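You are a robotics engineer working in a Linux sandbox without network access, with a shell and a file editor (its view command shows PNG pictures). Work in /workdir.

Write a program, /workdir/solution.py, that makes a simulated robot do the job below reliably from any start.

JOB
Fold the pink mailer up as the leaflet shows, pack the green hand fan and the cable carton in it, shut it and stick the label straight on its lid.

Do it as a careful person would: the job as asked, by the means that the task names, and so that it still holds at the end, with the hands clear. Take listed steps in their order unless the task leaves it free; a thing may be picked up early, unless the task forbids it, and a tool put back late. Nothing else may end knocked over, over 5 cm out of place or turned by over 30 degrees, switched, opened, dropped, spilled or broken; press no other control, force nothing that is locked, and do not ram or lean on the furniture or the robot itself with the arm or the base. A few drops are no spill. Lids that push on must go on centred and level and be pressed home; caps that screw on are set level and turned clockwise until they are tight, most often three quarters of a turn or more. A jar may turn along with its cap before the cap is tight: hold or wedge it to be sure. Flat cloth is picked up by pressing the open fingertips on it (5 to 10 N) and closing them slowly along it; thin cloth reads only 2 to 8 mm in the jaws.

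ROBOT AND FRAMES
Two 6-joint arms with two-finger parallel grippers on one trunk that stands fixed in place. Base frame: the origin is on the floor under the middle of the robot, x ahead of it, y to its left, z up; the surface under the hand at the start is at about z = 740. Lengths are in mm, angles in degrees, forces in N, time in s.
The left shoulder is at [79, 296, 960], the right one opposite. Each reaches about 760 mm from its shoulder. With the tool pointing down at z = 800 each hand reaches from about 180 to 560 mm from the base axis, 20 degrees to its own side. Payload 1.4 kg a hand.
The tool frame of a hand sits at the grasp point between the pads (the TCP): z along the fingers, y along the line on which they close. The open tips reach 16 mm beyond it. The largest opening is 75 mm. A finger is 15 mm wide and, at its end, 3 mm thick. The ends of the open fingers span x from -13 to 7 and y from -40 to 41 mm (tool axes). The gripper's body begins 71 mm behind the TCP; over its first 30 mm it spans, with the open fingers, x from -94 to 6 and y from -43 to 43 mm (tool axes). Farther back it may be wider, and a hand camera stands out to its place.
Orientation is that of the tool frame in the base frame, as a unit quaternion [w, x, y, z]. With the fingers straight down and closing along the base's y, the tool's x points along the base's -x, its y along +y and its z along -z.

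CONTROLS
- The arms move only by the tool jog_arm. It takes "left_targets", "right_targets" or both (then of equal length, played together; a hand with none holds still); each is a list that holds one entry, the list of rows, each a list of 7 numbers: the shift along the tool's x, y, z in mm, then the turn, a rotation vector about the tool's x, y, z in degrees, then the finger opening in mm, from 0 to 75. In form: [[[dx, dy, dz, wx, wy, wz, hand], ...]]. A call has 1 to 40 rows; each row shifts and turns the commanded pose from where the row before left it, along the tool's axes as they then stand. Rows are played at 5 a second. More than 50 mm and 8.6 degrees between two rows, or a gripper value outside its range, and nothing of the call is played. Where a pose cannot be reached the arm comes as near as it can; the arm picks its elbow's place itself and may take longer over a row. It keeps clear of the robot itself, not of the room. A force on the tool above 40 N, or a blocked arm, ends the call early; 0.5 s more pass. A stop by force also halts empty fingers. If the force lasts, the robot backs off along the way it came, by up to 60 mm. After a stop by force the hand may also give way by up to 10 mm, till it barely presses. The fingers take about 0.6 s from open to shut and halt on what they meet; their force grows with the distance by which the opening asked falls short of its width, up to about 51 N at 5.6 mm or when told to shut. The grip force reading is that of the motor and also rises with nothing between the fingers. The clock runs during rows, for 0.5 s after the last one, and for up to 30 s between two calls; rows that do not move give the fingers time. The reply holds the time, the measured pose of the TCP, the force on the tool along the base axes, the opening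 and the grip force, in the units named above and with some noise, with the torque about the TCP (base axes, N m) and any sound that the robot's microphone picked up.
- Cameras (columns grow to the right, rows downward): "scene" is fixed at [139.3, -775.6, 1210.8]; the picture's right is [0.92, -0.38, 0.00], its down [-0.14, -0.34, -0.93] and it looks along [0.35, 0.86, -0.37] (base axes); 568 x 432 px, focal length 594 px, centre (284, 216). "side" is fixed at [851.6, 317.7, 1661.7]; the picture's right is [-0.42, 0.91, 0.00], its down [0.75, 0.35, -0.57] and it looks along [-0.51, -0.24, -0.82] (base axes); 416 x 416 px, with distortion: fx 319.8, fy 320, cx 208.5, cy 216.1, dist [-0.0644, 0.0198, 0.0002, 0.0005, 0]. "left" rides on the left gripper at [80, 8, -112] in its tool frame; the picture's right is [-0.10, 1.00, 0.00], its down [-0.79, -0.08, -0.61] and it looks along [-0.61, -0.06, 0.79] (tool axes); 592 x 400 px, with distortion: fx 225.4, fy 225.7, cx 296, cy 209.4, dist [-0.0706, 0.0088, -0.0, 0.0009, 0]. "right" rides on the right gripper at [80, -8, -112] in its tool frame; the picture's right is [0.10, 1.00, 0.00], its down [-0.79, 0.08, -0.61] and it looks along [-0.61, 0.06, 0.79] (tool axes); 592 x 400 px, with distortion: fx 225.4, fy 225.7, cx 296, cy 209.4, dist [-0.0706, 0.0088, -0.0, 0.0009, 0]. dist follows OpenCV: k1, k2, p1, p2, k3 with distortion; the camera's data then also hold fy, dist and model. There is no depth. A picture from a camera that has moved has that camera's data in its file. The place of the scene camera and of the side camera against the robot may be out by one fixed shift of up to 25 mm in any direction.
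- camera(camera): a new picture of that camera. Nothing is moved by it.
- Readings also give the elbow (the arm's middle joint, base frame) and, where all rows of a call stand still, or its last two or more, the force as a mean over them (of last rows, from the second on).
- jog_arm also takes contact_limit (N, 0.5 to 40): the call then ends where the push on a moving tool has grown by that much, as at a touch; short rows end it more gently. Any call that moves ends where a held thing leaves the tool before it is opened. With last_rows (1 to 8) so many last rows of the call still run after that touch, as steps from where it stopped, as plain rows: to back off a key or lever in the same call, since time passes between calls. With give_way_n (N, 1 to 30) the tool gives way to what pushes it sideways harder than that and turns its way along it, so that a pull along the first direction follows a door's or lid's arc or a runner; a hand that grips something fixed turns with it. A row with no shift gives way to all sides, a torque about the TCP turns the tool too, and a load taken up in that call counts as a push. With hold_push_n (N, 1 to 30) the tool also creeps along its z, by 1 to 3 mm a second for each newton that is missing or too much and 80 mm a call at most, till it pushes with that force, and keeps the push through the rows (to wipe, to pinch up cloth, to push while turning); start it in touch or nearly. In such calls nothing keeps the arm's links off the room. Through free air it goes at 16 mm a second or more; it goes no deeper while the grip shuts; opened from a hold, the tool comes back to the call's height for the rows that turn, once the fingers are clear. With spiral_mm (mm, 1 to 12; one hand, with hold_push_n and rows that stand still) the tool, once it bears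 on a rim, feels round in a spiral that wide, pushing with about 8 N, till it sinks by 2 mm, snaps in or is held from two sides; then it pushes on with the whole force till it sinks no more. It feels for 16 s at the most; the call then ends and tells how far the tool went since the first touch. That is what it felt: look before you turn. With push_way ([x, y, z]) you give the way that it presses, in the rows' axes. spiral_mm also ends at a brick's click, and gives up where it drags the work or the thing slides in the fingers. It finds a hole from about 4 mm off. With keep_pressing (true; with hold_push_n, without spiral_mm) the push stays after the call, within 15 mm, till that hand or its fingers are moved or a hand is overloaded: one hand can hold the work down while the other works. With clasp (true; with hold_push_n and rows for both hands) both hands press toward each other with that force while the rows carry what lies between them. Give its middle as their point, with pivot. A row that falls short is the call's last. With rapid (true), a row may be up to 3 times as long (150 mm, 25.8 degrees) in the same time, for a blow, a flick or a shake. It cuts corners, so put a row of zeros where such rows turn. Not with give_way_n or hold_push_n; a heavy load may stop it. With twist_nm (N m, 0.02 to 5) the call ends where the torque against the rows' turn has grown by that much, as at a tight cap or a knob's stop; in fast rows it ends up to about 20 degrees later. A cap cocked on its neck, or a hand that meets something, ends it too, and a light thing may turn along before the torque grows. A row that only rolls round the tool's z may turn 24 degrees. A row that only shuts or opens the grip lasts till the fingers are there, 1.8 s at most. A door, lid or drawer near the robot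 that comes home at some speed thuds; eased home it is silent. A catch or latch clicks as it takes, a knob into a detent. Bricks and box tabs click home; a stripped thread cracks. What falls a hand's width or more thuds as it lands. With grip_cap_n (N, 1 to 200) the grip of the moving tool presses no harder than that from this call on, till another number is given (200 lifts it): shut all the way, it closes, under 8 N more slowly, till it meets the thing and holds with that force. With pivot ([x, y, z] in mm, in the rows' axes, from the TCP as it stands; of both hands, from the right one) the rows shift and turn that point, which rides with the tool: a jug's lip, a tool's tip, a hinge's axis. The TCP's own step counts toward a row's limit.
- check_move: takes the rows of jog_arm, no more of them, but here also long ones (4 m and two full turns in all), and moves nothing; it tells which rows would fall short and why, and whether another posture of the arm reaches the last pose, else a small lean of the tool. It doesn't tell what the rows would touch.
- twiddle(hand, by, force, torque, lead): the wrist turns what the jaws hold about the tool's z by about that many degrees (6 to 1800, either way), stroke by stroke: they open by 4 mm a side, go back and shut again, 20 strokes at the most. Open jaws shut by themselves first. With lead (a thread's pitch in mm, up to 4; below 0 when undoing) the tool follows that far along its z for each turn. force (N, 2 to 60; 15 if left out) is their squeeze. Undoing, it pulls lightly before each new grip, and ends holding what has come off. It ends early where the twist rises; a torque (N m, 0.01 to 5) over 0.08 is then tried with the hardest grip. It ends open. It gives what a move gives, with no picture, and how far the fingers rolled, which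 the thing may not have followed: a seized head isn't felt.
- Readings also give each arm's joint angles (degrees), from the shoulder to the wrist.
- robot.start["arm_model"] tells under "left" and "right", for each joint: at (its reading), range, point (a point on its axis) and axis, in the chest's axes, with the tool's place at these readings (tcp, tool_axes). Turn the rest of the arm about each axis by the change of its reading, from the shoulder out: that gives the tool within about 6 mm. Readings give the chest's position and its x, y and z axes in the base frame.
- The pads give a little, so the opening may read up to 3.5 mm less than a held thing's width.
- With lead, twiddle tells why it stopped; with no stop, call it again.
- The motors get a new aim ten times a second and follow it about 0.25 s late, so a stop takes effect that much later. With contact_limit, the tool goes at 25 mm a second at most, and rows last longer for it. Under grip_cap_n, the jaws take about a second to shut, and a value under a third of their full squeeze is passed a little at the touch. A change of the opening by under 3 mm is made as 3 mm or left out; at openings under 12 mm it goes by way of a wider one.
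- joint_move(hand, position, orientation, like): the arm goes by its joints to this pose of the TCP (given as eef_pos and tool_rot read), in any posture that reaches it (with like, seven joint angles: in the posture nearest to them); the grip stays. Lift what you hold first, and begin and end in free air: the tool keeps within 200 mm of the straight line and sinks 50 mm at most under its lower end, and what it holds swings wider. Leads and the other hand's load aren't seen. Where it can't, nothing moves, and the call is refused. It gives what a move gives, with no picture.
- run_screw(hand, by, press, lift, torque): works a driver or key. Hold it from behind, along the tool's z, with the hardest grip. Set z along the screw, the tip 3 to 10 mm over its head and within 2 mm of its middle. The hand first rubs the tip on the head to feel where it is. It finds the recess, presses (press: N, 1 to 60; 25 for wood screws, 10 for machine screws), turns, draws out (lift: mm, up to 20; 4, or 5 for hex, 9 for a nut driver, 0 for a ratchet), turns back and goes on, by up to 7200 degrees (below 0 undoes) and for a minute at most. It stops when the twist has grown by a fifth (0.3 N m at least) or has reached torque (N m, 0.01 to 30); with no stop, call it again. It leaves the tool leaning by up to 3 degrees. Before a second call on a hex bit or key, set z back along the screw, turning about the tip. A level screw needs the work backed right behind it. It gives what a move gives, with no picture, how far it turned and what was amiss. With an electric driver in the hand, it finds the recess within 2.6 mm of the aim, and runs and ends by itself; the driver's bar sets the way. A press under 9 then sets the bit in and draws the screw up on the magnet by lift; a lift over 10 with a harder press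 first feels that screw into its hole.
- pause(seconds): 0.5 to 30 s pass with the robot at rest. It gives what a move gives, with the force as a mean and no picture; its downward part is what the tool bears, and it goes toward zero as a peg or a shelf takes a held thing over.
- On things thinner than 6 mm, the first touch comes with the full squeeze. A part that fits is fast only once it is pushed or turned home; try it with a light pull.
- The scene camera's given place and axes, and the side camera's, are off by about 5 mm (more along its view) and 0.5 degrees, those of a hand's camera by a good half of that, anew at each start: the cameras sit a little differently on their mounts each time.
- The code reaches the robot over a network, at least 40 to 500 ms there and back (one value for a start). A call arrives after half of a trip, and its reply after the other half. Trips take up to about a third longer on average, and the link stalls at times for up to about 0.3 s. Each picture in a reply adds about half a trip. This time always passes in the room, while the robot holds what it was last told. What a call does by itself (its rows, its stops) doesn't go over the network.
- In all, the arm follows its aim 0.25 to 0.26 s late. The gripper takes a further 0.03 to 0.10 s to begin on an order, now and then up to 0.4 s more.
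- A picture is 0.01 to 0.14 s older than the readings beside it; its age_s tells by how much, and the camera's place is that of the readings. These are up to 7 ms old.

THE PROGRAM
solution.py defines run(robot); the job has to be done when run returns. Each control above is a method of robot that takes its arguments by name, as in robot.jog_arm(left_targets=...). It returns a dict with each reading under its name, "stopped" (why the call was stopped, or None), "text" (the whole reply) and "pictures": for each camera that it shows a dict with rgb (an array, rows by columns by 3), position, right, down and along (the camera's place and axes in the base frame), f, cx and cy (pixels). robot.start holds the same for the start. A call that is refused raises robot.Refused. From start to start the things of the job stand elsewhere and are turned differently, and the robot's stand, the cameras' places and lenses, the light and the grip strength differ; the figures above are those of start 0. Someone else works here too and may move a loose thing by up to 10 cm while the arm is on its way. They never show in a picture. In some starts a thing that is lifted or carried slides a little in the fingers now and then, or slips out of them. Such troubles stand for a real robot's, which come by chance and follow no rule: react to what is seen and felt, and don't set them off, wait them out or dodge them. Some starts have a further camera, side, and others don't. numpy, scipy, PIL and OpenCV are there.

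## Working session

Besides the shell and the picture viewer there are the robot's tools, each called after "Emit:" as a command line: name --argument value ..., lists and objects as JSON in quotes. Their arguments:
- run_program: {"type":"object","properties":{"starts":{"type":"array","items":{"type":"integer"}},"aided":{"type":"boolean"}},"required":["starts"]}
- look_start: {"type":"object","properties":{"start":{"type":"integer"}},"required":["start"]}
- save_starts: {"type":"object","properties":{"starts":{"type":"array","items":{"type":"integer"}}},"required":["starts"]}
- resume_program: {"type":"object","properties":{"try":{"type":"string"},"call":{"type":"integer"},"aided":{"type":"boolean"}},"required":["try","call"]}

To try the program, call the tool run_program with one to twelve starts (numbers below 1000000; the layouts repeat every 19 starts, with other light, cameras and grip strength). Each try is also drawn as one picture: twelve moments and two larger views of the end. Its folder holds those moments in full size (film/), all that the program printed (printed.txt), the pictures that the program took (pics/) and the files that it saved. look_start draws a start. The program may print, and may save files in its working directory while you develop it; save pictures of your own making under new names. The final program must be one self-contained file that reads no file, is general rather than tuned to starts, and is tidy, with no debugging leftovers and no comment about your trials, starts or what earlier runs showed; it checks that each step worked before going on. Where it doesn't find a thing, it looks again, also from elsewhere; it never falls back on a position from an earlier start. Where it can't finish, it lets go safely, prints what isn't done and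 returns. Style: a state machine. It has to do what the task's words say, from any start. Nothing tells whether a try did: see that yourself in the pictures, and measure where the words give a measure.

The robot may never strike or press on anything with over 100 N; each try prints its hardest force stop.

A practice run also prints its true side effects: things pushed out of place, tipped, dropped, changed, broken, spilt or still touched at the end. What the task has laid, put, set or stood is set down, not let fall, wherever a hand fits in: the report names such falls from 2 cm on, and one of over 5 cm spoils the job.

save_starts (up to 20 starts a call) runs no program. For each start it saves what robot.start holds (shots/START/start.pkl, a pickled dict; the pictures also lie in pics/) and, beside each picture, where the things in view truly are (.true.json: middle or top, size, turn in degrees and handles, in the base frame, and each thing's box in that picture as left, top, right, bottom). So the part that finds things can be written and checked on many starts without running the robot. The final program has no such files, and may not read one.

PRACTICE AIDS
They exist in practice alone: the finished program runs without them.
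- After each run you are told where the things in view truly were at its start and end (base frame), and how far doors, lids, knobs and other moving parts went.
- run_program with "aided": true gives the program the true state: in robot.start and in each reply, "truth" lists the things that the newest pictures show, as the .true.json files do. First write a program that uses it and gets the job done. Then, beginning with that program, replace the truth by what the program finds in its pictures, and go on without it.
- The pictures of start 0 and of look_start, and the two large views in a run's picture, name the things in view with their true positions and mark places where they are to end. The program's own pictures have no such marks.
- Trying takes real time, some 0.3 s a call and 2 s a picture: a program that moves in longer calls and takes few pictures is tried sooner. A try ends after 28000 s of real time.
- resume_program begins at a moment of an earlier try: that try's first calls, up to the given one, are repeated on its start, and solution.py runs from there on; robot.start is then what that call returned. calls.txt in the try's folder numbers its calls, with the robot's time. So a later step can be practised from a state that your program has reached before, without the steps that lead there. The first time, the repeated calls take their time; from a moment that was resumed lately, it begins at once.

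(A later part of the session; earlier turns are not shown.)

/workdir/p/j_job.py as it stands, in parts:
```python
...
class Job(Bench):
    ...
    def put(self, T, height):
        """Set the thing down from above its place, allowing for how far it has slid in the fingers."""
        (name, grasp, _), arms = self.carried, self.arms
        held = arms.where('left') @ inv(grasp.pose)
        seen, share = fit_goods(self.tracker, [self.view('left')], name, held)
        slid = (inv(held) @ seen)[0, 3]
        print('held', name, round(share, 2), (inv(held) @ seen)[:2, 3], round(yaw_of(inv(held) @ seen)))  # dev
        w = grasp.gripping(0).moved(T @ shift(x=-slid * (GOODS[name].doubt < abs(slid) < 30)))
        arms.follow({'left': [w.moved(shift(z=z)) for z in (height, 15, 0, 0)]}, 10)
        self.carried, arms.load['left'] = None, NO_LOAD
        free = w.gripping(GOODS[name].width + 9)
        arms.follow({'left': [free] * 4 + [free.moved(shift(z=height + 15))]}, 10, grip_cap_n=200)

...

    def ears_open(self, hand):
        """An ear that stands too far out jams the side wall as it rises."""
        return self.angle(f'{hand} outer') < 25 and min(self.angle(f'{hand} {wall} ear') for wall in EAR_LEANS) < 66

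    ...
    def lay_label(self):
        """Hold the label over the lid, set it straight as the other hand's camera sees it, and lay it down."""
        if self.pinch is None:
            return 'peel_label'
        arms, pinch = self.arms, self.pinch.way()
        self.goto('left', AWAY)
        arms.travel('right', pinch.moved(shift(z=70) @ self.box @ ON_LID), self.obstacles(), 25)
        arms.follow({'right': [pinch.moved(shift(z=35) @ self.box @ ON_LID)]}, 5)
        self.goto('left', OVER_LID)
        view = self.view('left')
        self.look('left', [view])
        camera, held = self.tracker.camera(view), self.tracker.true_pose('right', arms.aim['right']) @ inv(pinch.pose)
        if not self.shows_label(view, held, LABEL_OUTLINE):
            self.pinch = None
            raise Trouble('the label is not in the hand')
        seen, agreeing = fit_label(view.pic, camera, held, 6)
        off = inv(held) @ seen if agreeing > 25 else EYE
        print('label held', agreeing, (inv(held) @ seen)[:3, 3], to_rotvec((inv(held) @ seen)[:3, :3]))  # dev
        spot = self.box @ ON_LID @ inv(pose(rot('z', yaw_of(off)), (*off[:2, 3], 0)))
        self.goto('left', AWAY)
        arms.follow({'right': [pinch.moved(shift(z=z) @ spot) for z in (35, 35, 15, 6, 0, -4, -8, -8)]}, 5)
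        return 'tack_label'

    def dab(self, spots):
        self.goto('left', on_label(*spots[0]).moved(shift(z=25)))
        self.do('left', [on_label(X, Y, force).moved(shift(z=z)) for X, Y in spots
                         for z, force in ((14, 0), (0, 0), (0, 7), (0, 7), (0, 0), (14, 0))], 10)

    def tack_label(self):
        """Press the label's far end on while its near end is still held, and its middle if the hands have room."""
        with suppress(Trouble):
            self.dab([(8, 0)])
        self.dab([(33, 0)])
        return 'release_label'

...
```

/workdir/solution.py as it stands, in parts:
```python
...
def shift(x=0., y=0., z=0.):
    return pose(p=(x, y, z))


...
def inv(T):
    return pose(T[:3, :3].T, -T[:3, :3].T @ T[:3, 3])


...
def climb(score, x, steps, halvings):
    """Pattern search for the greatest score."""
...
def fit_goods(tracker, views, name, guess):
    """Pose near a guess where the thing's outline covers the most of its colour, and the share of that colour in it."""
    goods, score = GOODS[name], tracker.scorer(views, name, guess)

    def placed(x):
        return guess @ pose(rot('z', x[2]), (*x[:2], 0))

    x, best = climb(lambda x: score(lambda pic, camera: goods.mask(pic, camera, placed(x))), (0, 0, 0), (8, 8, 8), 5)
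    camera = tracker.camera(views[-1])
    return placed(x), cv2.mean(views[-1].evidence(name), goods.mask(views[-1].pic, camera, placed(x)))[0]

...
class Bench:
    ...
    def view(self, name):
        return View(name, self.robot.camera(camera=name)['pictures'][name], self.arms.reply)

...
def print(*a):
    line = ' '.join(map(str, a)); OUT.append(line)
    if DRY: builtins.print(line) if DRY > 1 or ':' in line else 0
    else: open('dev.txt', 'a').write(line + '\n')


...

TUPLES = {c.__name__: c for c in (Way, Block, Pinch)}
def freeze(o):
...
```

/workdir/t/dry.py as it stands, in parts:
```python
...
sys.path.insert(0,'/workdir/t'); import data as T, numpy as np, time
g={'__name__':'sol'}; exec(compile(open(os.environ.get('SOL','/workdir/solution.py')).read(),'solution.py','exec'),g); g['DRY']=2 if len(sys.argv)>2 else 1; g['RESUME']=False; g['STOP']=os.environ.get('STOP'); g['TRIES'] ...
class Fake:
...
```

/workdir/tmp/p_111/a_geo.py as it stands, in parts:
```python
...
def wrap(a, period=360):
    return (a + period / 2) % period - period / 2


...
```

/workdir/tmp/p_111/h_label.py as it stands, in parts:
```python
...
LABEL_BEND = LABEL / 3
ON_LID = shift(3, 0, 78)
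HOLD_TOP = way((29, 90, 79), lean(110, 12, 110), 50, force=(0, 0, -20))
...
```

```bash
cd /workdir; python3 - <<'E'
def sub(f,a,b):
    s=open(f).read(); assert s.count(a)==1,(f,a,s.count(a)); open(f,'w').write(s.replace(a,b))
sub('p/h_label.py',"ON_LID = shift(3, 0, 78)","ON_LID = shift(0, 0, 78)")
sub('p/j_job.py',"spot = self.box @ ON_LID @ inv(","spot = self.box @ ON_LID @ shift(x=-2) @ inv(")
sub('p/j_job.py',"self.dab([(8, 0)])","self.dab([(5, 0)])")
E
cat > f.sh <<'E'
cd /workdir; cat p/[a-k]*_*.py | grep -v '# dev$' > solution.py; python3 - <<'P'
import ast,re
s=open('solution.py').read(); exec(s,{'__name__':'x'}); t=ast.parse(s)
names=[n.name for n in ast.walk(t) if isinstance(n,(ast.FunctionDef,ast.ClassDef))]+[x.id for n in ast.walk(t) if isinstance(n,ast.Assign) for tg in n.targets for x in ast.walk(tg) if isinstance(x,ast.Name)]+[a.asname or a.name for n in t.body if isinstance(n,(ast.Import,ast.ImportFrom)) for a in n.names]
print('unused:',sorted({n for n in names if len(re.findall(r'\b'+n+r'\b',s))<2}))
for f in ast.walk(t):
    if isinstance(f,ast.FunctionDef):
        st={x.id for x in ast.walk(f) if isinstance(x,ast.Name) and isinstance(x.ctx,ast.Store)}|{a.arg for a in f.args.args}; ld={x.id for x in ast.walk(f) if isinstance(x,ast.Name) and isinstance(x.ctx,ast.Load)}
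        if st-ld-{'_','self'}: print(f.name,st-ld-{'_','self'})
print(len(s.split('\n')),'lines; longest',max(map(len,s.split('\n'))),'; prints',s.count('print('),'; dev' ,'dev' in s,'truth' in s,'open(' in s.replace('ears_open(',''))
P
E
sh f.sh; sed -n '1,470p' solution.py
```

```text
unused: ['run', 'wrap']
fit_goods {'best'}
put {'share'}
2263 lines; longest 143 ; prints 8 ; dev False False False
"""Fold a roll-end mailer, pack a fan and a carton in it, shut it and label it.

Lengths are in mm, angles in degrees, forces in N. Poses are 4 x 4 matrices. The mailer's frame
lies under the middle of its base, with X toward the lid, Y to the left and Z up.
"""
import copy
import re
from collections import Counter
from contextlib import suppress
from typing import NamedTuple

import cv2
import numpy as np
from scipy.ndimage import map_coordinates
from scipy.optimize import least_squares
from scipy.sparse.csgraph import dijkstra
from scipy.spatial.transform import Rotation

HANDS = ('left', 'right')
SIDE = {'left': 1, 'right': -1}
OTHER = {'left': 'right', 'right': 'left'}
TABLE = 740.
EYE = np.eye(4)


class Trouble(Exception):
    """A step did not go as it should."""


# ---------------------------------------------------------------- geometry

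def sind(a):
    return np.sin(np.radians(a))


def cosd(a):
    return np.cos(np.radians(a))


def norm(v):
    return np.linalg.norm(v, axis=-1)


def unit(v):
    v = np.asarray(v, float)
    return v / (norm(v)[..., None] + 1e-12)


def wrap(a, period=360):
    return (a + period / 2) % period - period / 2


def rot(axis, deg):
    """Turn about 'x', 'y' or 'z'; an array of angles gives a stack of matrices."""
    k = 'xyz'.index(axis)
    i, j = (k + 1) % 3, (k + 2) % 3
    R = np.zeros(np.shape(deg) + (3, 3))
    R[..., k, k] = 1
    R[..., i, i] = R[..., j, j] = cosd(deg)
    R[..., j, i] = sind(deg)
    R[..., i, j] = -R[..., j, i]
    return R


def from_rotvec(v):
    return cv2.Rodrigues(np.radians(np.asarray(v, float)))[0]


def to_rotvec(R):
    return np.degrees(Rotation.from_matrix(R).as_rotvec())


def pose(R=np.eye(3), p=(0, 0, 0)):
    T = np.eye(4)
    T[:3, :3], T[:3, 3] = R, p
    return T


def shift(x=0., y=0., z=0.):
    return pose(p=(x, y, z))


def on_table(x, y, yaw, z=0.):
    return pose(rot('z', yaw), (x, y, TABLE + z))


def yaw_of(T):
    return azimuth_of(T[:, 0])


def azimuth_of(v):
    return np.degrees(np.arctan2(v[1], v[0]))


def inv(T):
    return pose(T[:3, :3].T, -T[:3, :3].T @ T[:3, 3])


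def apply(T, points):
    return np.asarray(points, float) @ T[:3, :3].T + T[:3, 3]


def distance(A, B):
    return norm(A[:3, 3] - B[:3, 3])


def blend(A, B, t):
    R = A[:3, :3] @ from_rotvec(t * to_rotvec(A[:3, :3].T @ B[:3, :3]))
    return pose(R, A[:3, 3] + t * (B[:3, 3] - A[:3, 3]))


def inside(outline, points):
    """Which 2D points lie in the polygon."""
    a, b = outline[None], np.roll(outline, -1, 0)[None]
    x, y = points[:, :1], points[:, 1:2]
    slope = (b[..., 0] - a[..., 0]) / (b[..., 1] - a[..., 1] + 1e-9)
    crossed = ((a[..., 1] > y) != (b[..., 1] > y)) & (x < a[..., 0] + (y - a[..., 1]) * slope)
    return crossed.sum(1) % 2 == 1


# ---------------------------------------------------------------- the arms' kinematics

JOINT_RANGE = np.array([[-148, 173], [-88, 118], [22, 175], [-88, 88], [2, 178], [-118, 118]], float)
JOINT_STIFFNESS = np.array([80, 80, 80, 10, 10, 10.])  # N m per radian
LINKS = np.array([[0, 0, 0], [20.1, 0, 0], [0, 0, 264], [-60, 0, 244.9], [0, 0, 74.4], [0, 0, 0]])
WRIST_TO_TCP = np.array([44.1, 0, 165.8])
TIP = np.array([0, 0, 16.])
PALM = np.array([6, 0, -65.])
DOWN = np.diag([-1., 1, -1])


def shoulder(hand):
    return np.array([60, 300 * SIDE[hand], 960.])


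def chain(hand, q):
    """Origin, axis and orientation of each of the six joints; q may be a stack of postures."""
    s = -SIDE[hand]
    R, p, joints = np.eye(3), shoulder(hand), []
    for j, (axis, sign, zero) in enumerate(zip('zyyyxz', (s, 1, 1, 1, s, s), (0, 0, 0, 0, 90, 0))):
        p = p + R @ LINKS[j]
        R = R @ rot(axis, sign * (q[..., j] - zero))
        joints.append((p, sign * R[..., 'xyz'.index(axis)], R))
    return joints


def fk(hand, q):
    p, _, R = chain(hand, q)[-1]
    return pose(R, p + R @ WRIST_TO_TCP)


def ik(hand, T):
    """Joint angles for a tool pose; one that is too far away gives an elbow angle out of range."""
    s = -SIDE[hand]
    wrist = T[:3, 3] - T[:3, :3] @ WRIST_TO_TCP - shoulder(hand)
    azimuth = azimuth_of(wrist)
    M = rot('z', -azimuth) @ T[:3, :3]
    pitch = np.arctan2(M[0, 2], M[2, 2]) % (2 * np.pi)
    yaw = np.degrees(np.arcsin(np.clip(-M[1, 2], -1, 1)))
    roll = np.degrees(np.arctan2(M[1, 0], M[1, 1]))
    r = np.hypot(*wrist[:2]) - LINKS[1, 0] - LINKS[4, 2] * np.sin(pitch)
    z = wrist[2] - LINKS[4, 2] * np.cos(pitch)
    upper, fore = norm(LINKS[2]), norm(LINKS[3])
    c = (r * r + z * z - upper ** 2 - fore ** 2) / (2 * upper * fore)
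    bend = np.arccos(np.clip(c, -1, 1))
    q1 = np.degrees(np.arctan2(r, z) - np.arctan2(fore * np.sin(bend), upper + fore * np.cos(bend)))
    q2 = np.degrees(bend + np.arctan2(-LINKS[3, 0], LINKS[3, 2])) - 500 * max(c - 1, 0)
    return np.array([s * azimuth, q1, q2, np.degrees(pitch) - q1 - q2, 90 + s * yaw, s * roll])


def joint_margin(q):
    return np.minimum(q - JOINT_RANGE[:, 0], JOINT_RANGE[:, 1] - q).min(-1)


def read_pose(reply, hand):
    R = Rotation.from_quat(np.roll(reply[hand + '_tool_rot'], -1)).as_matrix()
    return pose(R, reply[hand + '_eef_pos'])


def gravity_torque(hand, q):
    """Torque of the arm's own weight about each joint, in N m."""
    joints = chain(hand, q)
    masses = np.array([0, 1.2, 1., .45, .35, .9])
    offsets = [[0, 0, 0], [0, 0, 130], [-50, 0, 120], [0, 0, 55], [0, 0, 5], [5, 0, 70]]
    centres = np.array([p + R @ o for (p, _, R), o in zip(joints, offsets)])
    torque = np.zeros(6)
    for j in range(1, 5):
        origin, axis, _ = joints[j]
        arm = masses[j:] @ (centres[j:] - origin)
        torque[j] = 9.81e-3 * (arm[0] * axis[1] - arm[1] * axis[0])
    return torque


def lean(tail, deg, camera):
    """Tool that leans by deg with its tail toward one azimuth; upright, its camera is toward the other."""
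    return rot('z', tail) @ rot('y', deg) @ rot('z', camera - 180 - tail) @ DOWN


class Way(NamedTuple):
    """A tool pose and finger opening, perhaps with a force to exert at a point."""
    pose: np.ndarray
    grip: float = 0.
    point: np.ndarray = np.zeros(3)
    force: np.ndarray = np.zeros(3)

    def moved(self, T):
        return Way(T @ self.pose, self.grip, apply(T, self.point), T[:3, :3] @ self.force)

    def backed(self, mm):
        return Way(self.pose @ shift(z=-mm), self.grip)

    def gripping(self, grip):
        return self._replace(grip=grip)

    def pushing(self, *force):
        return self._replace(force=np.array(force, float))

    def mirrored(self):
        M = np.diag([1., -1, 1, 1])
        return Way(M @ self.pose @ M, self.grip, self.point * [1, -1, 1], self.force * [1, -1, 1])


def way(point, R, grip=0., at=TIP, force=(0, 0, 0)):
    """The way that puts the tool's own point `at` on the given point."""
    point = np.array(point, float)
    return Way(pose(R, point - R @ np.array(at, float)), grip, point, np.array(force, float))


def toward(a, b, n):
    """Ways that lead from a to b in so many steps, the opening and the force with them."""
    return [Way(blend(a.pose, b.pose, t), *(u + t * (v - u) for u, v in zip(a[1:], b[1:]))) for t in np.arange(1, n + 1) / n]


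def pad(grip, finger):
    """End of the pad of the finger on the tool's +y (1) or -y (-1) side."""
    return np.array([0, finger * grip / 2, TIP[2]])


# ---------------------------------------------------------------- the mailer

CARD = 3.


class Panel(NamedTuple):
    """A flat part of the blank; a positive angle folds it up about its hinge."""
    parent: str
    hinge: np.ndarray
    axis: np.ndarray
    outline: np.ndarray
    folds: tuple


def make_panels():
    panels = {}

    def add(name, parent, hinge, axis, outline, folds):
        panels[name] = Panel(parent, np.array([*hinge, CARD / 2]), np.array([*axis, 0.]),
                             np.array(outline, float), folds)

    def both(half):
        return half + [(x, -y) for x, y in half[::-1]]

    add('base', '', (0, 0), (0, 1), both([(-61.5, 113.3), (61.5, 113.3)]), (0, 1, 2, 3))
    add('front', 'base', (-61.5, 0), (0, 1),
        both([(-126, 4), (-130, 9), (-136.5, 10.7), (-136.5, 110), (-61.5, 110)]), (3, 4, 5))
    add('back', 'base', (61.5, 0), (0, -1), both([(61.5, 110), (136.5, 110)]), (0, 1, 2, 3))
    add('lid', 'back', (136.5, 0), (0, -1), both([(136.5, 102), (256.5, 102)]), (0, 1, 2, 3))
    add('tuck', 'lid', (256.5, 0), (0, -1),
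        both([(256.5, 97.6), (305, 97.6), (314, 95.8), (320, 91.5), (324, 85.5), (325.8, 77)]), (11,))
    ear = [(64.3, 110), (64.3, 164), (67, 167), (118.5, 167), (132, 143), (134.5, 110)]
    wing = [(139, 102), (139.5, 112), (143, 122), (154.6, 139.3), (174.3, 156.7), (191, 168),
            (228.5, 168), (250, 102)]
    outer = [(-63.2, 113.3), (-63.2, 188.3), (63.2, 188.3), (63.2, 113.3)]
    top = [(-59.3, 188.3), (-59.3, 195.3), (59.3, 195.3), (59.3, 188.3)]
    inner = [(-59.2, 195.3), (-56.4, 267), (-44, 267), (-42, 270), (-22, 270), (-20, 267),
             (20, 267), (22, 270), (42, 270), (44, 267), (56.4, 267), (59.2, 195.3)]
    for hand, s in SIDE.items():
        for name, parent, outline, folds in (
                ('front ear', 'front', [(-x, y) for x, y in ear], (5,)),
                ('back ear', 'back', ear, (5,)),
                ('wing', 'lid', wing, (7,)),
                ('outer', 'base', outer, (1, 3)),
                ('top', f'{hand} outer', top, (1, 3)),
                ('inner', f'{hand} top', inner, (11,))):
            add(f'{hand} {name}', parent, (0, s * outline[0][1]), (s, 0),
                [(x, s * y) for x, y in outline], folds)
    return panels


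PANELS = make_panels()
HINGES = list(PANELS)[1:]
FLAT = dict.fromkeys(HINGES, 0.)
SLIPPED = {'outer': 0, 'top': 40, 'inner': 2}
RAISED = {'outer': 45, 'top': 18, 'inner': 9}
HALF_ROLLED = {'outer': 50, 'top': 40, 'inner': 68}
ROLLED = {'outer': 90, 'top': 89, 'inner': 91, 'front ear': 90, 'back ear': 90}
OPEN_BOX = {**FLAT, 'front': 88, 'back': 88, **{f'{hand} {panel}': angle for hand in HANDS for panel, angle in ROLLED.items()}}


def panel_poses(base, angles):
    """Pose of every panel's flat coordinates."""
    poses = {'base': base}
    for name in HINGES:
        panel = PANELS[name]
        R = from_rotvec(panel.axis * angles[name])
        poses[name] = poses[panel.parent] @ pose(R, panel.hinge - R @ panel.hinge)
    return poses


def lineage(name):
    """The hinges between a panel and the base."""
    return [] if name == 'base' else [name] + lineage(PANELS[name].parent)


# ---------------------------------------------------------------- pictures

TABLE_COLOUR = np.array([46., 90, 74])


class View:
    """A picture sorted by colour, with the opening of the hand that took it."""

    def __init__(self, name, pic, reply):
        self.name, self.pic = name, pic
        self.width = reply.get(name + '_width')
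        rgb = pic['rgb'].astype(np.float32)
        self.pinkness, self.light = rgb[..., 0] - rgb[..., 1], rgb.mean(2)
        smooth = cv2.blur(rgb, (3, 3))
        r, g, b = smooth.transpose(2, 0, 1)
        glaring = (r > 248) & (r - g > 13) & (b - g > 3)
        self.redness = np.maximum((r - g) / (r + g + 20), np.where(glaring, .1, -1))
        pink = (self.redness > .055) & (b > .86 * g)
        green = (g > 1.35 * r) & (g > b) & (b > 1.2 * r) & (g > 35)
        if green.mean() > .02:
            r, g, b = (smooth * TABLE_COLOUR / np.median(smooth[green], 0)).transpose(2, 0, 1)
        self.pink = pink & (r > 70)
        green = (g > 1.17 * r + 2) & ~pink
        self.fan = green & (g > 1.17 * b) & (b < 1.2 * r) & (g > 55)
        self.teal = green & (b > .94 * g) & (b < 1.15 * g) & (g > 1.6 * r) & (g > 60)
        self.table = green & (b < .94 * g) & ~self.fan
        self.white = (np.minimum(r, b) > 105) & ~green & ~pink
        self.dim = ~(green | self.pink | self.white)

    def evidence(self, thing):
        """How much each pixel speaks for the thing or against it; what may be the robot does so less."""
        own = {'mailer': self.pink, 'fan': self.fan, 'carton': self.white | self.teal, 'label': self.white}[thing]
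        return np.select([own, self.dim, self.white], [1, 0, -.5], -1).astype(np.float32)

    def contents(self, thing, opening):
        """The pixels in the box's opening that show a thing, tinted as it is by the card round it."""
        green = (self.redness < -.02) & ~self.teal & opening
        pale = (self.redness < .55 * np.median(self.redness[opening & self.pink])) & (self.light > 50) & opening & ~green
        return green if thing == 'fan' else cv2.morphologyEx(np.uint8(pale), cv2.MORPH_OPEN, np.ones((9, 9))) > 0


def camera_pose(pic):
    U, _, V = np.linalg.svd(np.array([pic['right'], pic['down'], pic['along']]).T)
    return pose(U @ V, pic['position'])


def project(pic, points):
    """Pixels of points given in the camera's frame."""
    z = np.maximum(points[..., 2], 1e-3)
    x, y = np.clip(points[..., 0] / z, -2.2, 2.2), np.clip(points[..., 1] / z, -2.2, 2.2)
    if 'dist' in pic:
        k1, k2, p1, p2, k3 = pic['dist']
        r2 = x * x + y * y
        f = 1 + k1 * r2 + k2 * r2 ** 2 + k3 * r2 ** 3
        x, y = x * f + 2 * p1 * x * y + p2 * (r2 + 2 * x * x), y * f + p1 * (r2 + 2 * y * y) + 2 * p2 * x * y
    return np.stack([pic['f'] * x + pic['cx'], pic.get('fy', pic['f']) * y + pic['cy']], -1)


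def at_pixels(image, pixels, outside=0.):
    return map_coordinates(image.astype(np.float32, copy=False), [pixels[..., 1], pixels[..., 0]], order=1, cval=outside)


def silhouette(pic, shapes, convex=False):
    """Mask of polygons, or of the hulls of point sets, given in the camera's frame."""
    mask = np.zeros(pic['rgb'].shape[:2], np.uint8)
    corners = np.int32(project(pic, np.vstack(shapes)) * 8)
    for shape, outline in zip(shapes, np.split(corners, np.cumsum([len(s) for s in shapes]))):
        if shape[:, 2].max() > 10:
            cv2.fillPoly(mask, [cv2.convexHull(outline) if convex else outline], 1, shift=3)
    return mask


def overlap(evidence, mask):
    return cv2.mean(evidence, mask)[0] * cv2.countNonZero(mask)


def climb(score, x, steps, halvings):
    """Pattern search for the greatest score."""
    x, steps = np.array(x, float), np.array(steps, float)
    best = score(x)
    for _ in range(halvings):
        better = True
        while better:
            better = False
            for step in np.vstack([np.diag(steps), -np.diag(steps)]):
                value = score(x + step)
                if value > best:
                    x, best, better = x + step, value, True
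        steps /= 2
    return x, best


def edge_search(image, pixels, normals, radius):
    """Strongest fall of the image along each normal: its place and its size."""
    steps = np.arange(-radius - 3, radius + 3.1, .25)
    values = at_pixels(image, pixels[:, None] + steps[None, :, None] * normals[:, None], np.nan)
    fall = np.nan_to_num(values[:, :-8] - values[:, 8:])
    best = (fall * (1 - .3 * np.abs(steps[4:-4]) / radius))[:, 8:-8].argmax(1) + 8
    rows = np.arange(len(best))
    near = best[:, None] + np.arange(-5, 6)
    weight = np.maximum(fall[rows[:, None], near] - .4 * fall[rows, best][:, None], 0) + 1e-9
    offset = (steps[4:-4][near] * weight).sum(1) / weight.sum(1)
    return pixels + offset[:, None] * normals, fall[rows, best]


def image_normals(pic, points, tangents, outward=None):
    """Pixels of points on edges, and the edges' normals in the picture."""
    pixels = project(pic, points)
    normals = unit((project(pic, points + tangents) - pixels)[:, ::-1] * [1, -1])
    if outward is not None:
        normals *= np.sign(((project(pic, points + outward) - pixels) * normals).sum(1))[:, None]
    return pixels, normals


# ---------------------------------------------------------------- maps of the table

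CELL = 4.
GRID = np.stack(np.meshgrid(np.arange(-100, 1100, CELL), np.arange(-760, 760, CELL), indexing='ij'), -1)


def cells_of(points):
    return np.clip(np.rint((points[..., :2] - GRID[0, 0]) / CELL).astype(int), 0, np.array(GRID.shape[:2]) - 1)


def from_above(pic, camera, image, height):
    """What an image shows of a level plane, and how well each cell is seen."""
    points = apply(inv(camera), np.dstack([GRID, np.full(GRID.shape[:2], TABLE + height)]))
    pixels = project(pic, points).astype(np.float32)
    maps = [cv2.remap(m.astype(np.float32), pixels[..., 0], pixels[..., 1], cv2.INTER_LINEAR)
            for m in (image, np.ones_like(image))]
    sharpness = pic['f'] ** 2 * (camera[2, 3] - TABLE - height) / norm(points) ** 3
    return maps[0], maps[1] * np.minimum(sharpness, 1) * (points[..., 2] > 30)


def match_shape(votes, outlines, yaws, ring=0.):
    """x, y and yaw where the outlines gather the most votes and a ring about them the fewest; and their share."""
    half = int((max(norm(o).max() for o in outlines) + ring) / CELL) + 2
    found = []
    for yaw in yaws:
        shape = np.zeros((2 * half + 1,) * 2, np.uint8)
        for outline in outlines:
            corners = (outline @ rot('z', yaw)[:2, :2].T)[:, ::-1] / CELL + half
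            cv2.fillPoly(shape, [np.int32(corners * 16)], 1, shift=4)
        away = cv2.distanceTransform(1 - shape, cv2.DIST_L2, 3) * CELL
        around = (away > ring / 2) & (away < ring)
        kernel = shape / shape.sum() - around / max(around.sum(), 1)
        match = cv2.filter2D(votes.astype(np.float32), -1, kernel, borderType=cv2.BORDER_CONSTANT)
        i = np.unravel_index(match.argmax(), match.shape)
        found.append((match[i], *GRID[i], yaw))
    return np.array(max(found)[1:]), max(found)[0]

# ---------------------------------------------------------------- tracking

def outline_samples():
    """Points along every panel's outline: place, outward normal, panel number, whether on a fold."""
    samples = []
```

```bash
cd /workdir; python3 - <<'E'
def sub(f,a,b):
    s=open(f).read(); assert s.count(a)==1,(f,a,s.count(a)); open(f,'w').write(s.replace(a,b))
sub('p/a_geo.py',"def wrap(a, period=360):\n    return (a + period / 2) % period - period / 2\n\n\n","def wrap(a, period=360):  # dev\n    return (a + period / 2) % period - period / 2  # dev\n")
sub('p/g_goods.py',"x, best = climb(","x, _ = climb(")
sub('p/j_job.py',"""        seen, share = fit_goods(self.tracker, [self.view('left')], name, held)
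""","""        seen, _ = fit_goods(self.tracker, [self.view('left')], name, held)
""")
sub('p/j_job.py',"print('held', name, round(share, 2),","print('held', name, round(_, 2),")
E
sh b.sh 'GUARD=False'; RAND=7 python3 t/dry.py 9,18 2>&1 | tail; sh f.sh; sed -n '464,760p' solution.py
```

```text
--- 9
done press_label t=686 0 troubles
  edge 136.0 [array([320.,  10.]), array([320.,  10.]), array([371.,  70.])] park fan [290. 480.] 60 38.3404 park carton [510. 420.] -90 41.5144 grip (32, 12, -1) [371.  70.] 20
   roll_side feeder 6 r
--- 18
done press_label t=665 0 troubles
  edge 180.0 [array([320.,  10.]), array([320.,  10.]), array([371., 130.])] park fan [270. 520.] 90 38.2 park carton [550. 460.] -150 36.6832 grip (32, 0, 1) [376.8 126.7] -2
   fold_wings lean -2 l
unused: ['run']
2259 lines; longest 143 ; prints 8 ; dev False False False
def outline_samples():
    """Points along every panel's outline: place, outward normal, panel number, whether on a fold."""
    samples = []
    for number, (name, panel) in enumerate(PANELS.items()):
        edges = np.roll(panel.outline, -1, 0) - panel.outline
        sense = np.sign((panel.outline[:, 0] * edges[:, 1] - panel.outline[:, 1] * edges[:, 0]).sum())
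        for k, (corner, edge) in enumerate(zip(panel.outline, edges)):
            length = norm(edge)
            if length > 6 and not (name.endswith('inner') and k in (3, 7)):
                normal = [*unit([edge[1], -edge[0]]) * sense, 0]
                samples += [([*corner + t * edge, CARD / 2], normal, number, k in panel.folds)
                            for t in np.linspace(3 / length, 1 - 3 / length, max(1, int(length / 4.5)))]
    return [np.array(column) for column in zip(*samples)]


def dense(outline, z):
    """A polygon with corners every 25 mm, so that it can bend in a picture."""
    sides = [np.linspace(a, b, int(norm(b - a) / 25) + 1, endpoint=False) for a, b in zip(outline, np.roll(outline, -1, 0))]
    return np.insert(np.vstack(sides), 2, z, 1)


EDGE_POINTS, EDGE_NORMALS, EDGE_PANELS, EDGE_IS_FOLD = outline_samples()
PANEL_SHAPES = [dense(panel.outline, CARD / 2) for panel in PANELS.values()]
MOVED_BY = {hinge: np.array([hinge in lineage(name) for name in PANELS]) for hinge in HINGES}
FINGER_OUTLINE = np.array([[-45.1, 0, -41.2], [-10.3, 0, 10.1], [6.8, 0, 13.2], [6.8, 2.25, 13.2],
                           [7.2, 6.65, -13.7], [7.8, 23.1, -55]])


def finger_samples(width):
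    """Points and tangents on the fingers' outline as the hand camera sees it."""
    points, tangents = [], []
    for s in (1, -1):
        for k, parts in ((0, np.linspace(.35, .9, 6 * (width > 20))), (2, [.5, .5]),
                         (3, np.linspace(.12, .85, 7)), (4, np.linspace(.08, .85, 12))):
            edge = FINGER_OUTLINE[k + 1] - FINGER_OUTLINE[k]
            points += [(FINGER_OUTLINE[k] + t * edge + [0, width / 2, 0]) * [1, s, 1] for t in parts]
            tangents += [unit(edge) * [s, 1, s]] * len(parts)
    return np.array(points), np.array(tangents)


def twist(A, B):
    D = B @ inv(A)
    return np.r_[cv2.Rodrigues(D[:3, :3])[0].ravel(), D[:3, 3]]


def wrenches(pic, camera, points, normals):
    """How a twist of the points moves their pixels along the normals."""
    pixels = project(pic, apply(inv(camera), points))
    g = np.stack([((project(pic, apply(inv(camera), points + .1 * e)) - pixels) * normals).sum(1) / .1
                  for e in np.eye(3)], 1)
    return np.c_[np.cross(points, g), g]


def mailer_mask(pic, camera, poses):
    to_camera = inv(camera)
    return silhouette(pic, [apply(to_camera @ T, shape) for T, shape in zip(poses.values(), PANEL_SHAPES)])


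def hidden(eye, points, poses):
    """Which points lie behind a panel."""
    behind = np.zeros(len(points), bool)
    for name, T in poses.items():
        a, b = apply(inv(T), eye), apply(inv(T), points)
        t = (a[2] - CARD / 2) / (a[2] - b[:, 2] + 1e-9)
        crossing = (t > 0) & ((1 - t) * norm(b - a) > 4)
        behind[crossing] |= inside(PANELS[name].outline, (a + t[:, None] * (b - a))[crossing, :2])
    return behind


def mailer_edges(view, camera, poses, radius):
    """The edges of the pink faces that are found: their samples, points, normals and misses; how many agree and were due."""
    T = np.array(list(poses.values()))[EDGE_PANELS]
    points = np.einsum('nij,nj->ni', T[:, :3, :3], EDGE_POINTS) + T[:, :3, 3]
    outward, up = np.einsum('nij,nj->ni', T[:, :3, :3], EDGE_NORMALS), T[:, :3, 2]
    sight = unit(camera[:3, 3] - points)
    facing = (sight * up).sum(1)
    points += up * np.sign(facing)[:, None] * CARD / 2
    seen, R = apply(inv(camera), points), camera[:3, :3]
    pixels, normals = image_normals(view.pic, seen, np.cross(outward, up) @ R, outward @ R)
    shown = (seen[:, 2] > 20) & (np.abs(facing) > .12) & (at_pixels(view.dim, pixels - 4 * normals, 1) < .5)
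    shown[shown] = ~hidden(camera[:3, 3], (points - 2 * outward)[shown], poses)
    cut_width = CARD * (sight * outward).sum(1) * view.pic['f'] / norm(seen) * ~EDGE_IS_FOLD
    beyond = pixels + normals * (3 + np.maximum(cut_width, 0))[:, None]
    outermost = at_pixels(mailer_mask(view.pic, camera, poses), beyond, 1) < .5
    due = shown & outermost & (at_pixels(view.dim, beyond + normals, 1) < .5)
    found, fall = edge_search(view.pinkness, pixels, normals, radius)
    before, after = (at_pixels(view.redness, found + d * normals) for d in (-2.5, 2))
    clear = (at_pixels(view.dim, found + 3.5 * normals, 1) < .5) & (after < .04)
    cut = (cut_width > 1.5) & (radius < 6) & (after < .75 * before)
    glare = (at_pixels(view.light, found - 2.5 * normals) > 210) & (before > 0) & (after < -.1)
    good = shown & (fall > 14) & ((before > .06) | glare) & np.where(outermost, clear, cut)
    misses = ((pixels - found) * normals).sum(1)
    agreeing = (due & good & (np.abs(misses) < 2.5)).sum()
    return good, points[good], normals[good], misses[good], (agreeing, due.sum())


def finger_edges(view, mount, radius):
    """Points, normals and misses of the fingers' outline, where it shows against the mailer."""
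    points, tangents = finger_samples(view.width)
    pixels, normals = image_normals(view.pic, apply(inv(mount), points), tangents @ mount[:3, :3])
    found, fall = edge_search(-view.light, pixels, normals, min(radius, 8))
    good = (fall > 30) & (at_pixels(view.pinkness, found + 2.5 * normals) > 18)
    return points[good], normals[good], ((pixels - found) * normals).sum(1)[good]


class Tracker:
    """A Kalman filter over the errors of the arms and the cameras, the mailer's pose and its folds."""
    ERRORS = {'left': slice(0, 21), 'right': slice(21, 42), 'scene': slice(42, 48), 'side': slice(48, 54)}
    BOX = slice(54, 57)
    FOLDS = slice(57, 57 + len(HINGES))

    def __init__(self, start):
        self.x = np.zeros(self.FOLDS.stop)
        spread = np.full(len(self.x), 1e-3)
        for name, part in self.ERRORS.items():
            if name in HANDS:
                self.x[part][17:] = .04, .1, .6, 1.05
                spread[part] = (1.5, 1.5, 1.5, 3, 3, 2.5,  # joint offsets
                                .25, .25, .25, 2, 2, 4,  # camera mount
                                8, 8, 4, .7, .7,  # shift and tilt of the arm's foot
                                .04, .06, .25, .3)  # sag per N m
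            else:
                spread[part] = .5, .5, .5, 14, 14, 14
        self.P = np.diag(spread ** 2)
        self.locked = set()
        self.mounts = {h: inv(read_pose(start, h)) @ camera_pose(start['pictures'][h]) for h in HANDS}

    def index(self, hinge):
        return self.FOLDS.start + HINGES.index(hinge)

    def loosen(self, i, spread, value):
        self.P[i, :] = self.P[:, i] = 0
        self.x[i], self.P[i, i] = value, spread ** 2

    def place(self, place, spread):
        for i, value in enumerate(place):
            self.loosen(self.BOX.start + i, spread / (4 if i == 2 else 1), value)

    def expect(self, hinge, angle, spread=6.):
        self.loosen(self.index(hinge), spread, angle)

    def doubt(self, hinge):
        return self.P[self.index(hinge), self.index(hinge)] ** .5

    def lock(self, angles):
        """These folds are now held fast by others."""
        for hinge, angle in angles.items():
            self.expect(hinge, angle, 1)
        self.locked |= set(angles)

    def drift(self):
        """The mailer may have slid a little, and what stands off the table may have given way."""
        spread = np.zeros(len(self.x))
        spread[self.BOX] = 2.5, 2.5, .8
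        for name, T in panel_poses(EYE, self.angles()).items():
            if name != 'base' and name not in self.locked:
                spread[self.index(name)] = 1.2 if apply(T, dense(PANELS[name].outline, 0))[:, 2].max() > 8 else .15
        self.P += np.diag(spread ** 2)

    def box(self, x=None):
        return on_table(*(self.x if x is None else x)[self.BOX])

    def angles(self, x=None):
        return dict(zip(HINGES, (self.x if x is None else x)[self.FOLDS]))

    def poses(self, x=None):
        return panel_poses(self.box(x), self.angles(x))

    @staticmethod
    def foot(hand, errors):
        R = from_rotvec([*errors[15:17], 0])
        return pose(R, shoulder(hand) - R @ shoulder(hand) + errors[12:15])

    def true_pose(self, hand, reading, x=None):
        errors = (self.x if x is None else x)[self.ERRORS[hand]]
        q = ik(hand, reading)
        return self.foot(hand, errors) @ fk(hand, q + errors[:6] + np.r_[0, errors[17:], 0] * gravity_torque(hand, q))

    def command(self, hand, T):
        """The reading at which the tool is truly at T."""
        errors = self.x[self.ERRORS[hand]]
        q = ik(hand, inv(self.foot(hand, errors)) @ T) - errors[:6]
        sag = np.r_[0, errors[17:], 0]
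        return fk(hand, q - sag * gravity_torque(hand, q - sag * gravity_torque(hand, q)))

    def mount(self, hand, x):
        errors = x[self.ERRORS[hand]]
        return self.mounts[hand] @ pose(from_rotvec(errors[6:9]), errors[9:12])

    def camera(self, view, x=None, jitter=np.zeros(6)):
        x = self.x if x is None else x
        if view.name in HANDS:
            reading = camera_pose(view.pic) @ inv(self.mounts[view.name])
            T, mount = self.true_pose(view.name, reading, x), self.mount(view.name, x)
        else:
            T, mount, jitter = camera_pose(view.pic), EYE, jitter + x[self.ERRORS[view.name]]
        return pose(from_rotvec(jitter[:3]) @ T[:3, :3], T[:3, 3] + jitter[3:]) @ mount

    def from_above(self, views, image, height):
        """What the views together show of a level plane; image(view) is what each one shows."""
        maps, weights = zip(*(from_above(v.pic, self.camera(v), image(v), height) for v in views))
        return (np.array(maps) * weights).sum(0) / (np.sum(weights, 0) + .03)

    def scorer(self, views, thing, near):
        """A function that tells how well, in square mm or so, the masks that it is given cover the thing."""
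        sights = [(v.pic, self.camera(v), v.evidence(thing)) for v in views]
        scales = [np.clip(norm(C[:3, 3] - near[:3, 3]) / pic['f'], .7, 1.5) ** 2 for pic, C, _ in sights]
        return lambda mask: sum(s * overlap(e, mask(pic, C)) for s, (pic, C, e) in zip(scales, sights))

    def cover(self, views):
        score = self.scorer(views, 'mailer', self.box())

        def covered(x):
            poses = self.poses(x)
            return score(lambda pic, camera: mailer_mask(pic, camera, poses))
        return covered

    def choose(self, views, options):
        """Which of some sets of fold angles lets the mailer cover the most pink."""
        covered = self.cover(views)
        return max(options, key=lambda angles: covered(np.r_[self.x[:self.FOLDS.start], list({**self.angles(), **angles}.values())]))

    def scan(self, views, hinge, low, high):
        """Try a range of angles of a fold, in case it is far from where it was expected."""
        covered, i = self.cover(views), self.index(hinge)
        turns = [0, *np.arange(low, high, 3.) - self.x[i]]
        scores = [covered(self.x + turn * (np.arange(len(self.x)) == i)) - 20 * abs(turn) for turn in turns]
        self.x[i] += turns[np.argmax(scores)]
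        return self.x[i]

    def search(self, views, reach):
        """The place where the mailer covers the most pink, so far around where it was."""
        covered = self.cover(views)

        def placed(place):
            return covered(np.r_[self.x[:self.BOX.start], place, self.x[self.FOLDS]])
        steps = np.arange(-reach, reach + 1, 40)
        seeds = sorted((self.x[self.BOX] + [x, y, 0] for x in steps for y in steps), key=placed)[-2:]
        return max((climb(placed, seed, (16, 16, 6), 4) for seed in seeds), key=lambda found: found[1])[0]

    def update(self, view, seed=None):
        """Fit the state to a picture's edges, if they agree; returns how many points do, and how many should.
        The fixed cameras are too far off to measure the folds."""
        n = len(self.x)
        information = np.zeros((n + 6, n + 6))
        information[:n, :n] = np.linalg.inv(self.P)
        information[n:, n:] = np.diag(np.array([.12, .12, .12, .7, .7, .5]) ** -2)
        prior = np.r_[self.x, np.zeros(6)]
        z = prior if seed is None else np.r_[prior[:self.BOX.start], seed, prior[self.BOX.stop:]]

        def camera(z):
            return self.camera(view, z, z[n:])

        def twists(f, indices):
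            J, T = np.zeros((6, n + 6)), f(z)
            for i in indices:
                J[:, i] = twist(T, f(z + .01 * (np.arange(n + 6) == i))) / .01
            return J

        own = np.arange(n)[self.ERRORS[view.name]]
        by_camera = twists(camera, np.r_[own, n:n + 6])
        for radius in (12, 8, 5, 3, 3):
            poses = self.poses(z)
            good, points, normals, misses, (agreeing, due) = mailer_edges(view, camera(z), poses, radius)
            W = wrenches(view.pic, camera(z), points, normals)
            J = W @ (twists(self.box, np.arange(n)[self.BOX]) - by_camera)
            for hinge in HINGES:
                axis = poses[hinge][:3, :3] @ PANELS[hinge].axis
                turn = np.radians(np.r_[axis, np.cross(apply(poses[hinge], PANELS[hinge].hinge), axis)])
                J[:, self.index(hinge)] = W @ turn * MOVED_BY[hinge][EDGE_PANELS[good]]
            sigma = max(1., radius / 4) * (1 + EDGE_IS_FOLD[good])
            if view.name in HANDS:
                mount = self.mount(view.name, z)
                points, normals, off = finger_edges(view, mount, radius)
                by_mount = twists(lambda z: self.mount(view.name, z), own[6:12])
                J = np.r_[J, -wrenches(view.pic, mount, points, normals) @ by_mount]
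                misses, sigma = np.r_[misses, off], np.r_[sigma, np.full(len(off), max(.6, radius / 4))]
            step = np.zeros(n + 6)
            for _ in range(4):
                weight = 1 / (sigma ** 2 + (misses + J @ step) ** 2)
                hessian = J.T @ (J * weight[:, None]) + information
                step = -np.linalg.solve(hessian, J.T @ (misses * weight) + information @ (z - prior))
            z = z + step
        if agreeing >= .6 * due:
            too_far = [(h, angle, self.doubt(h)) for h, angle in self.angles().items() if view.name not in HANDS]
            self.x, self.P = z[:n], np.linalg.inv(hessian)[:n, :n]
            for fold in too_far:
                self.expect(*fold)
        return np.array([agreeing, due])

# ---------------------------------------------------------------- clearance and free paths

class Block(NamedTuple):
    """A box-shaped obstacle: the pose of its middle and half its size."""
    pose: np.ndarray
    half: np.ndarray
```

Emit:
run_program --starts '[154,157,159,160,162,164,165,174,177,180,182,189]'

```text
start 154: the program ran to its end; ended at 947 s after 624 calls; force stops 0; side effects: none; picture: runs/113_start154/film.png
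truly, at the start (base frame, mm): pink mailer middle [318.0, -9.0, 741.0], turned -92.0 degrees; green hand fan middle [248.0, 391.0, 761.0], turned -166.0 degrees; pink mailer inside top [322.0, -10.0, 743.0], turned -92.0 degrees; cable carton middle [532.0, 304.0, 749.0], turned -173.0 degrees; label middle [503.0, -377.0, 815.0], turned -97.0 degrees; pink mailer right outer wall middle [314.0, -160.0, 741.0], turned to -0.0 degrees (shut 90.0, open 0.0); pink mailer right back ear middle [412.0, -150.0, 741.0], turned to 0.0 degrees (shut 90.0, open 0.0); pink mailer right wall top middle [312.0, -201.0, 741.0], turned to 0.0 degrees (shut 90.0, open 0.0); pink mailer back wall middle [417.0, -12.0, 741.0], turned to -0.0 degrees (shut 90.0, open 0.0); pink mailer right front ear middle [216.0, -144.0, 741.0], turned to -0.0 degrees (shut 90.0, open 0.0); pink mailer front wall middle [219.0, -7.0, 741.0], turned to 0.0 degrees (shut 90.0, open 0.0); pink mailer right inner wall middle [311.0, -241.0, 741.0], turned to 0.0 degrees (shut 90.0, open 0.0); pink mailer left outer wall middle [322.0, 141.0, 741.0], turned to 0.0 degrees (shut 90.0, open 0.0); pink mailer left wall top middle [324.0, 182.0, 741.0], turned to 0.0 degrees (shut 90.0, open 0.0); pink mailer right lid wing middle [510.0, -145.0, 741.0], turned to 0.0 degrees (shut 90.0, open 0.0); pink mailer left inner wall middle [325.0, 223.0, 741.0], turned to 0.0 degrees (shut 90.0, open 0.0)
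truly, at the end (base frame, mm): label middle [388.0, 82.0, 816.0], turned -92.0 degrees; pink mailer left wall top middle [389.0, 194.0, 817.0], turned to 90.0 degrees (shut 90.0, open 0.0); pink mailer right wall top middle [385.0, -27.0, 817.0], turned to 89.3 degrees (shut 90.0, open 0.0); pink mailer left outer wall middle [389.0, 197.0, 779.0], turned to 89.6 degrees (shut 90.0, open 0.0); pink mailer right outer wall middle [385.0, -30.0, 779.0], turned to 89.6 degrees (shut 90.0, open 0.0); pink mailer left inner wall middle [389.0, 190.0, 780.0], turned to 89.5 degrees (shut 90.0, open 0.0); pink mailer right inner wall middle [386.0, -23.0, 780.0], turned to 90.2 degrees (shut 90.0, open 0.0); pink mailer right lid wing middle [387.0, -17.0, 786.0], turned to 92.6 degrees (shut 90.0, open 0.0); pink mailer lid middle [388.0, 84.0, 814.0], turned to 91.2 degrees (shut 90.0, open 0.0); pink mailer back wall middle [448.0, 82.0, 779.0], turned to 91.0 degrees (shut 90.0, open 0.0); pink mailer tuck flap middle [329.0, 85.0, 778.0], turned to 88.5 degrees (shut 90.0, open 0.0); pink mailer front wall middle [326.0, 85.0, 779.0], turned to 89.3 degrees (shut 90.0, open 0.0); label feeder middle [536.0, -381.0, 777.0], turned -97.0 degrees; mailer leaflet middle [773.0, -77.0, 873.0], turned -83.0 degrees
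truly, parts that move: pink mailer right outer wall turns from 90 (shut) to 0 (open) degrees: -0 at the start, -0.1 to 90.3 on the way, 89.6 at the end; pink mailer right back ear turns from 90 (shut) to 0 (open) degrees: 0 at the start, -32.8 to 158.4 on the way, 89.6 at the end; pink mailer right wall top turns from 90 (shut) to 0 (open) degrees: 0 at the start, 0 to 90.6 on the way, 89.3 at the end; pink mailer back wall turns from 90 (shut) to 0 (open) degrees: -0 at the start, -1.2 to 149.5 on the way, 91 at the end; pink mailer right front ear turns from 90 (shut) to 0 (open) degrees: -0 at the start, -26.6 to 151.3 on the way, 89.6 at the end; pink mailer front wall turns from 90 (shut) to 0 (open) degrees: 0 at the start, 0 to 147.7 on the way, 89.3 at the end; pink mailer right inner wall turns from 90 (shut) to 0 (open) degrees: 0 at the start, 0 to 107.8 on the way, 90.2 at the end; pink mailer left outer wall turns from 90 (shut) to 0 (open) degrees: 0 at the start, -0.1 to 90.3 on the way, 89.6 at the end
The mailer is folded, packed, shut and labelled.

start 157: the program ran to its end; ended at 1025 s after 641 calls; force stops 0; side effects: none; picture: runs/113_start157/film.png
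truly, at the start (base frame, mm): pink mailer middle [414.0, -67.0, 741.0], turned -100.0 degrees; green hand fan middle [458.0, 382.0, 761.0], turned 167.0 degrees; pink mailer inside top [418.0, -68.0, 743.0], turned -100.0 degrees; cable carton middle [573.0, 234.0, 749.0], turned 67.0 degrees; label middle [588.0, -370.0, 815.0], turned -75.0 degrees; pink mailer left front ear middle [342.0, 85.0, 741.0], turned to -0.0 degrees (shut 90.0, open 0.0); pink mailer left inner wall middle [454.0, 161.0, 741.0], turned to 0.0 degrees (shut 90.0, open 0.0); pink mailer left wall top middle [447.0, 122.0, 741.0], turned to 0.0 degrees (shut 90.0, open 0.0); pink mailer left outer wall middle [440.0, 82.0, 741.0], turned to 0.0 degrees (shut 90.0, open 0.0); pink mailer front wall middle [317.0, -50.0, 741.0], turned to 0.0 degrees (shut 90.0, open 0.0); pink mailer right front ear middle [294.0, -186.0, 741.0], turned to -0.0 degrees (shut 90.0, open 0.0); pink mailer left back ear middle [534.0, 51.0, 741.0], turned to 0.0 degrees (shut 90.0, open 0.0); pink mailer right outer wall middle [387.0, -216.0, 741.0], turned to -0.0 degrees (shut 90.0, open 0.0); pink mailer right wall top middle [380.0, -256.0, 741.0], turned to 0.0 degrees (shut 90.0, open 0.0); pink mailer right inner wall middle [373.0, -296.0, 741.0], turned to 0.0 degrees (shut 90.0, open 0.0); pink mailer back wall middle [512.0, -84.0, 741.0], turned to -0.0 degrees (shut 90.0, open 0.0)
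truly, at the end (base frame, mm): label middle [378.0, 5.0, 816.0], turned -92.0 degrees; pink mailer left wall top middle [380.0, 115.0, 816.0], turned to 91.0 degrees (shut 90.0, open 0.0); pink mailer right wall top middle [375.0, -105.0, 817.0], turned to 88.9 degrees (shut 90.0, open 0.0); pink mailer left outer wall middle [380.0, 118.0, 779.0], turned to 89.6 degrees (shut 90.0, open 0.0); pink mailer left inner wall middle [380.0, 111.0, 779.0], turned to 88.4 degrees (shut 90.0, open 0.0); pink mailer right outer wall middle [375.0, -109.0, 779.0], turned to 89.6 degrees (shut 90.0, open 0.0); pink mailer right inner wall middle [375.0, -102.0, 780.0], turned to 90.5 degrees (shut 90.0, open 0.0); pink mailer right lid wing middle [377.0, -96.0, 786.0], turned to 93.1 degrees (shut 90.0, open 0.0); pink mailer lid middle [378.0, 5.0, 814.0], turned to 91.2 degrees (shut 90.0, open 0.0); pink mailer back wall middle [438.0, 4.0, 779.0], turned to 91.0 degrees (shut 90.0, open 0.0); pink mailer tuck flap middle [319.0, 6.0, 778.0], turned to 88.5 degrees (shut 90.0, open 0.0); pink mailer front wall middle [316.0, 6.0, 779.0], turned to 89.3 degrees (shut 90.0, open 0.0); label feeder middle [620.0, -361.0, 777.0], turned -75.0 degrees
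truly, parts that move: pink mailer left front ear turns from 90 (shut) to 0 (open) degrees: -0 at the start, -22.7 to 153.5 on the way, 89.5 at the end; pink mailer left inner wall turns from 90 (shut) to 0 (open) degrees: 0 at the start, 0 to 107.4 on the way, 88.4 at the end; pink mailer left wall top turns from 90 (shut) to 0 (open) degrees: 0 at the start, 0 to 99.5 on the way, 91 at the end; pink mailer left outer wall turns from 90 (shut) to 0 (open) degrees: 0 at the start, -0.1 to 90.3 on the way, 89.6 at the end; pink mailer front wall turns from 90 (shut) to 0 (open) degrees: 0 at the start, 0 to 146.3 on the way, 89.3 at the end; pink mailer right front ear turns from 90 (shut) to 0 (open) degrees: -0 at the start, -22.7 to 151.9 on the way, 90 at the end; pink mailer left back ear turns from 90 (shut) to 0 (open) degrees: 0 at the start, -33 to 157.1 on the way, 89.6 at the end; pink mailer right outer wall turns from 90 (shut) to 0 (open) degrees: -0 at the start, -0.1 to 90.3 on the way, 89.6 at the end
The mailer is folded, packed, shut and labelled.

start 159: the program ran to its end; ended at 1124 s after 606 calls; force stops 0; side effects: none; picture: runs/113_start159/film.png
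truly, at the start (base frame, mm): pink mailer middle [357.0, -175.0, 741.0], turned -103.0 degrees; green hand fan middle [464.0, 272.0, 761.0], turned 48.0 degrees; pink mailer inside top [361.0, -175.0, 743.0], turned -103.0 degrees; cable carton middle [546.0, 35.0, 749.0], turned 129.0 degrees; label middle [486.0, -446.0, 815.0], turned -113.0 degrees; pink mailer right outer wall middle [322.0, -321.0, 741.0], turned to -0.0 degrees (shut 90.0, open 0.0); pink mailer right wall top middle [313.0, -361.0, 741.0], turned to 0.0 degrees (shut 90.0, open 0.0); pink mailer right front ear middle [230.0, -286.0, 741.0], turned to -0.0 degrees (shut 90.0, open 0.0); pink mailer right back ear middle [420.0, -331.0, 741.0], turned to 0.0 degrees (shut 90.0, open 0.0); pink mailer front wall middle [261.0, -152.0, 741.0], turned to 0.0 degrees (shut 90.0, open 0.0); pink mailer back wall middle [454.0, -198.0, 741.0], turned to -0.0 degrees (shut 90.0, open 0.0); pink mailer right inner wall middle [303.0, -400.0, 741.0], turned to 0.0 degrees (shut 90.0, open 0.0); pink mailer right lid wing middle [518.0, -347.0, 741.0], turned to 0.0 degrees (shut 90.0, open 0.0); pink mailer lid middle [548.0, -220.0, 741.0], turned to -0.0 degrees (shut 90.0, open 0.0); pink mailer left outer wall middle [392.0, -28.0, 741.0], turned to 0.0 degrees (shut 90.0, open 0.0); label feeder middle [516.0, -459.0, 777.0], turned -113.0 degrees
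truly, at the end (base frame, mm): label middle [384.0, 14.0, 817.0], turned -93.0 degrees; pink mailer left wall top middle [388.0, 124.0, 817.0], turned to 89.4 degrees (shut 90.0, open 0.0); pink mailer right wall top middle [380.0, -97.0, 816.0], turned to 90.4 degrees (shut 90.0, open 0.0); pink mailer left outer wall middle [388.0, 127.0, 779.0], turned to 89.6 degrees (shut 90.0, open 0.0); pink mailer right outer wall middle [379.0, -100.0, 779.0], turned to 89.6 degrees (shut 90.0, open 0.0); pink mailer left inner wall middle [388.0, 120.0, 780.0], turned to 90.0 degrees (shut 90.0, open 0.0); pink mailer right inner wall middle [380.0, -93.0, 779.0], turned to 89.0 degrees (shut 90.0, open 0.0); pink mailer right lid wing middle [381.0, -86.0, 787.0], turned to 95.0 degrees (shut 90.0, open 0.0); pink mailer lid middle [384.0, 13.0, 815.0], turned to 90.4 degrees (shut 90.0, open 0.0); pink mailer tuck flap middle [325.0, 16.0, 779.0], turned to 89.3 degrees (shut 90.0, open 0.0); pink mailer front wall middle [322.0, 16.0, 779.0], turned to 89.3 degrees (shut 90.0, open 0.0); pink mailer back wall middle [445.0, 11.0, 779.0], turned to 91.0 degrees (shut 90.0, open 0.0); label feeder middle [516.0, -459.0, 777.0], turned -113.0 degrees
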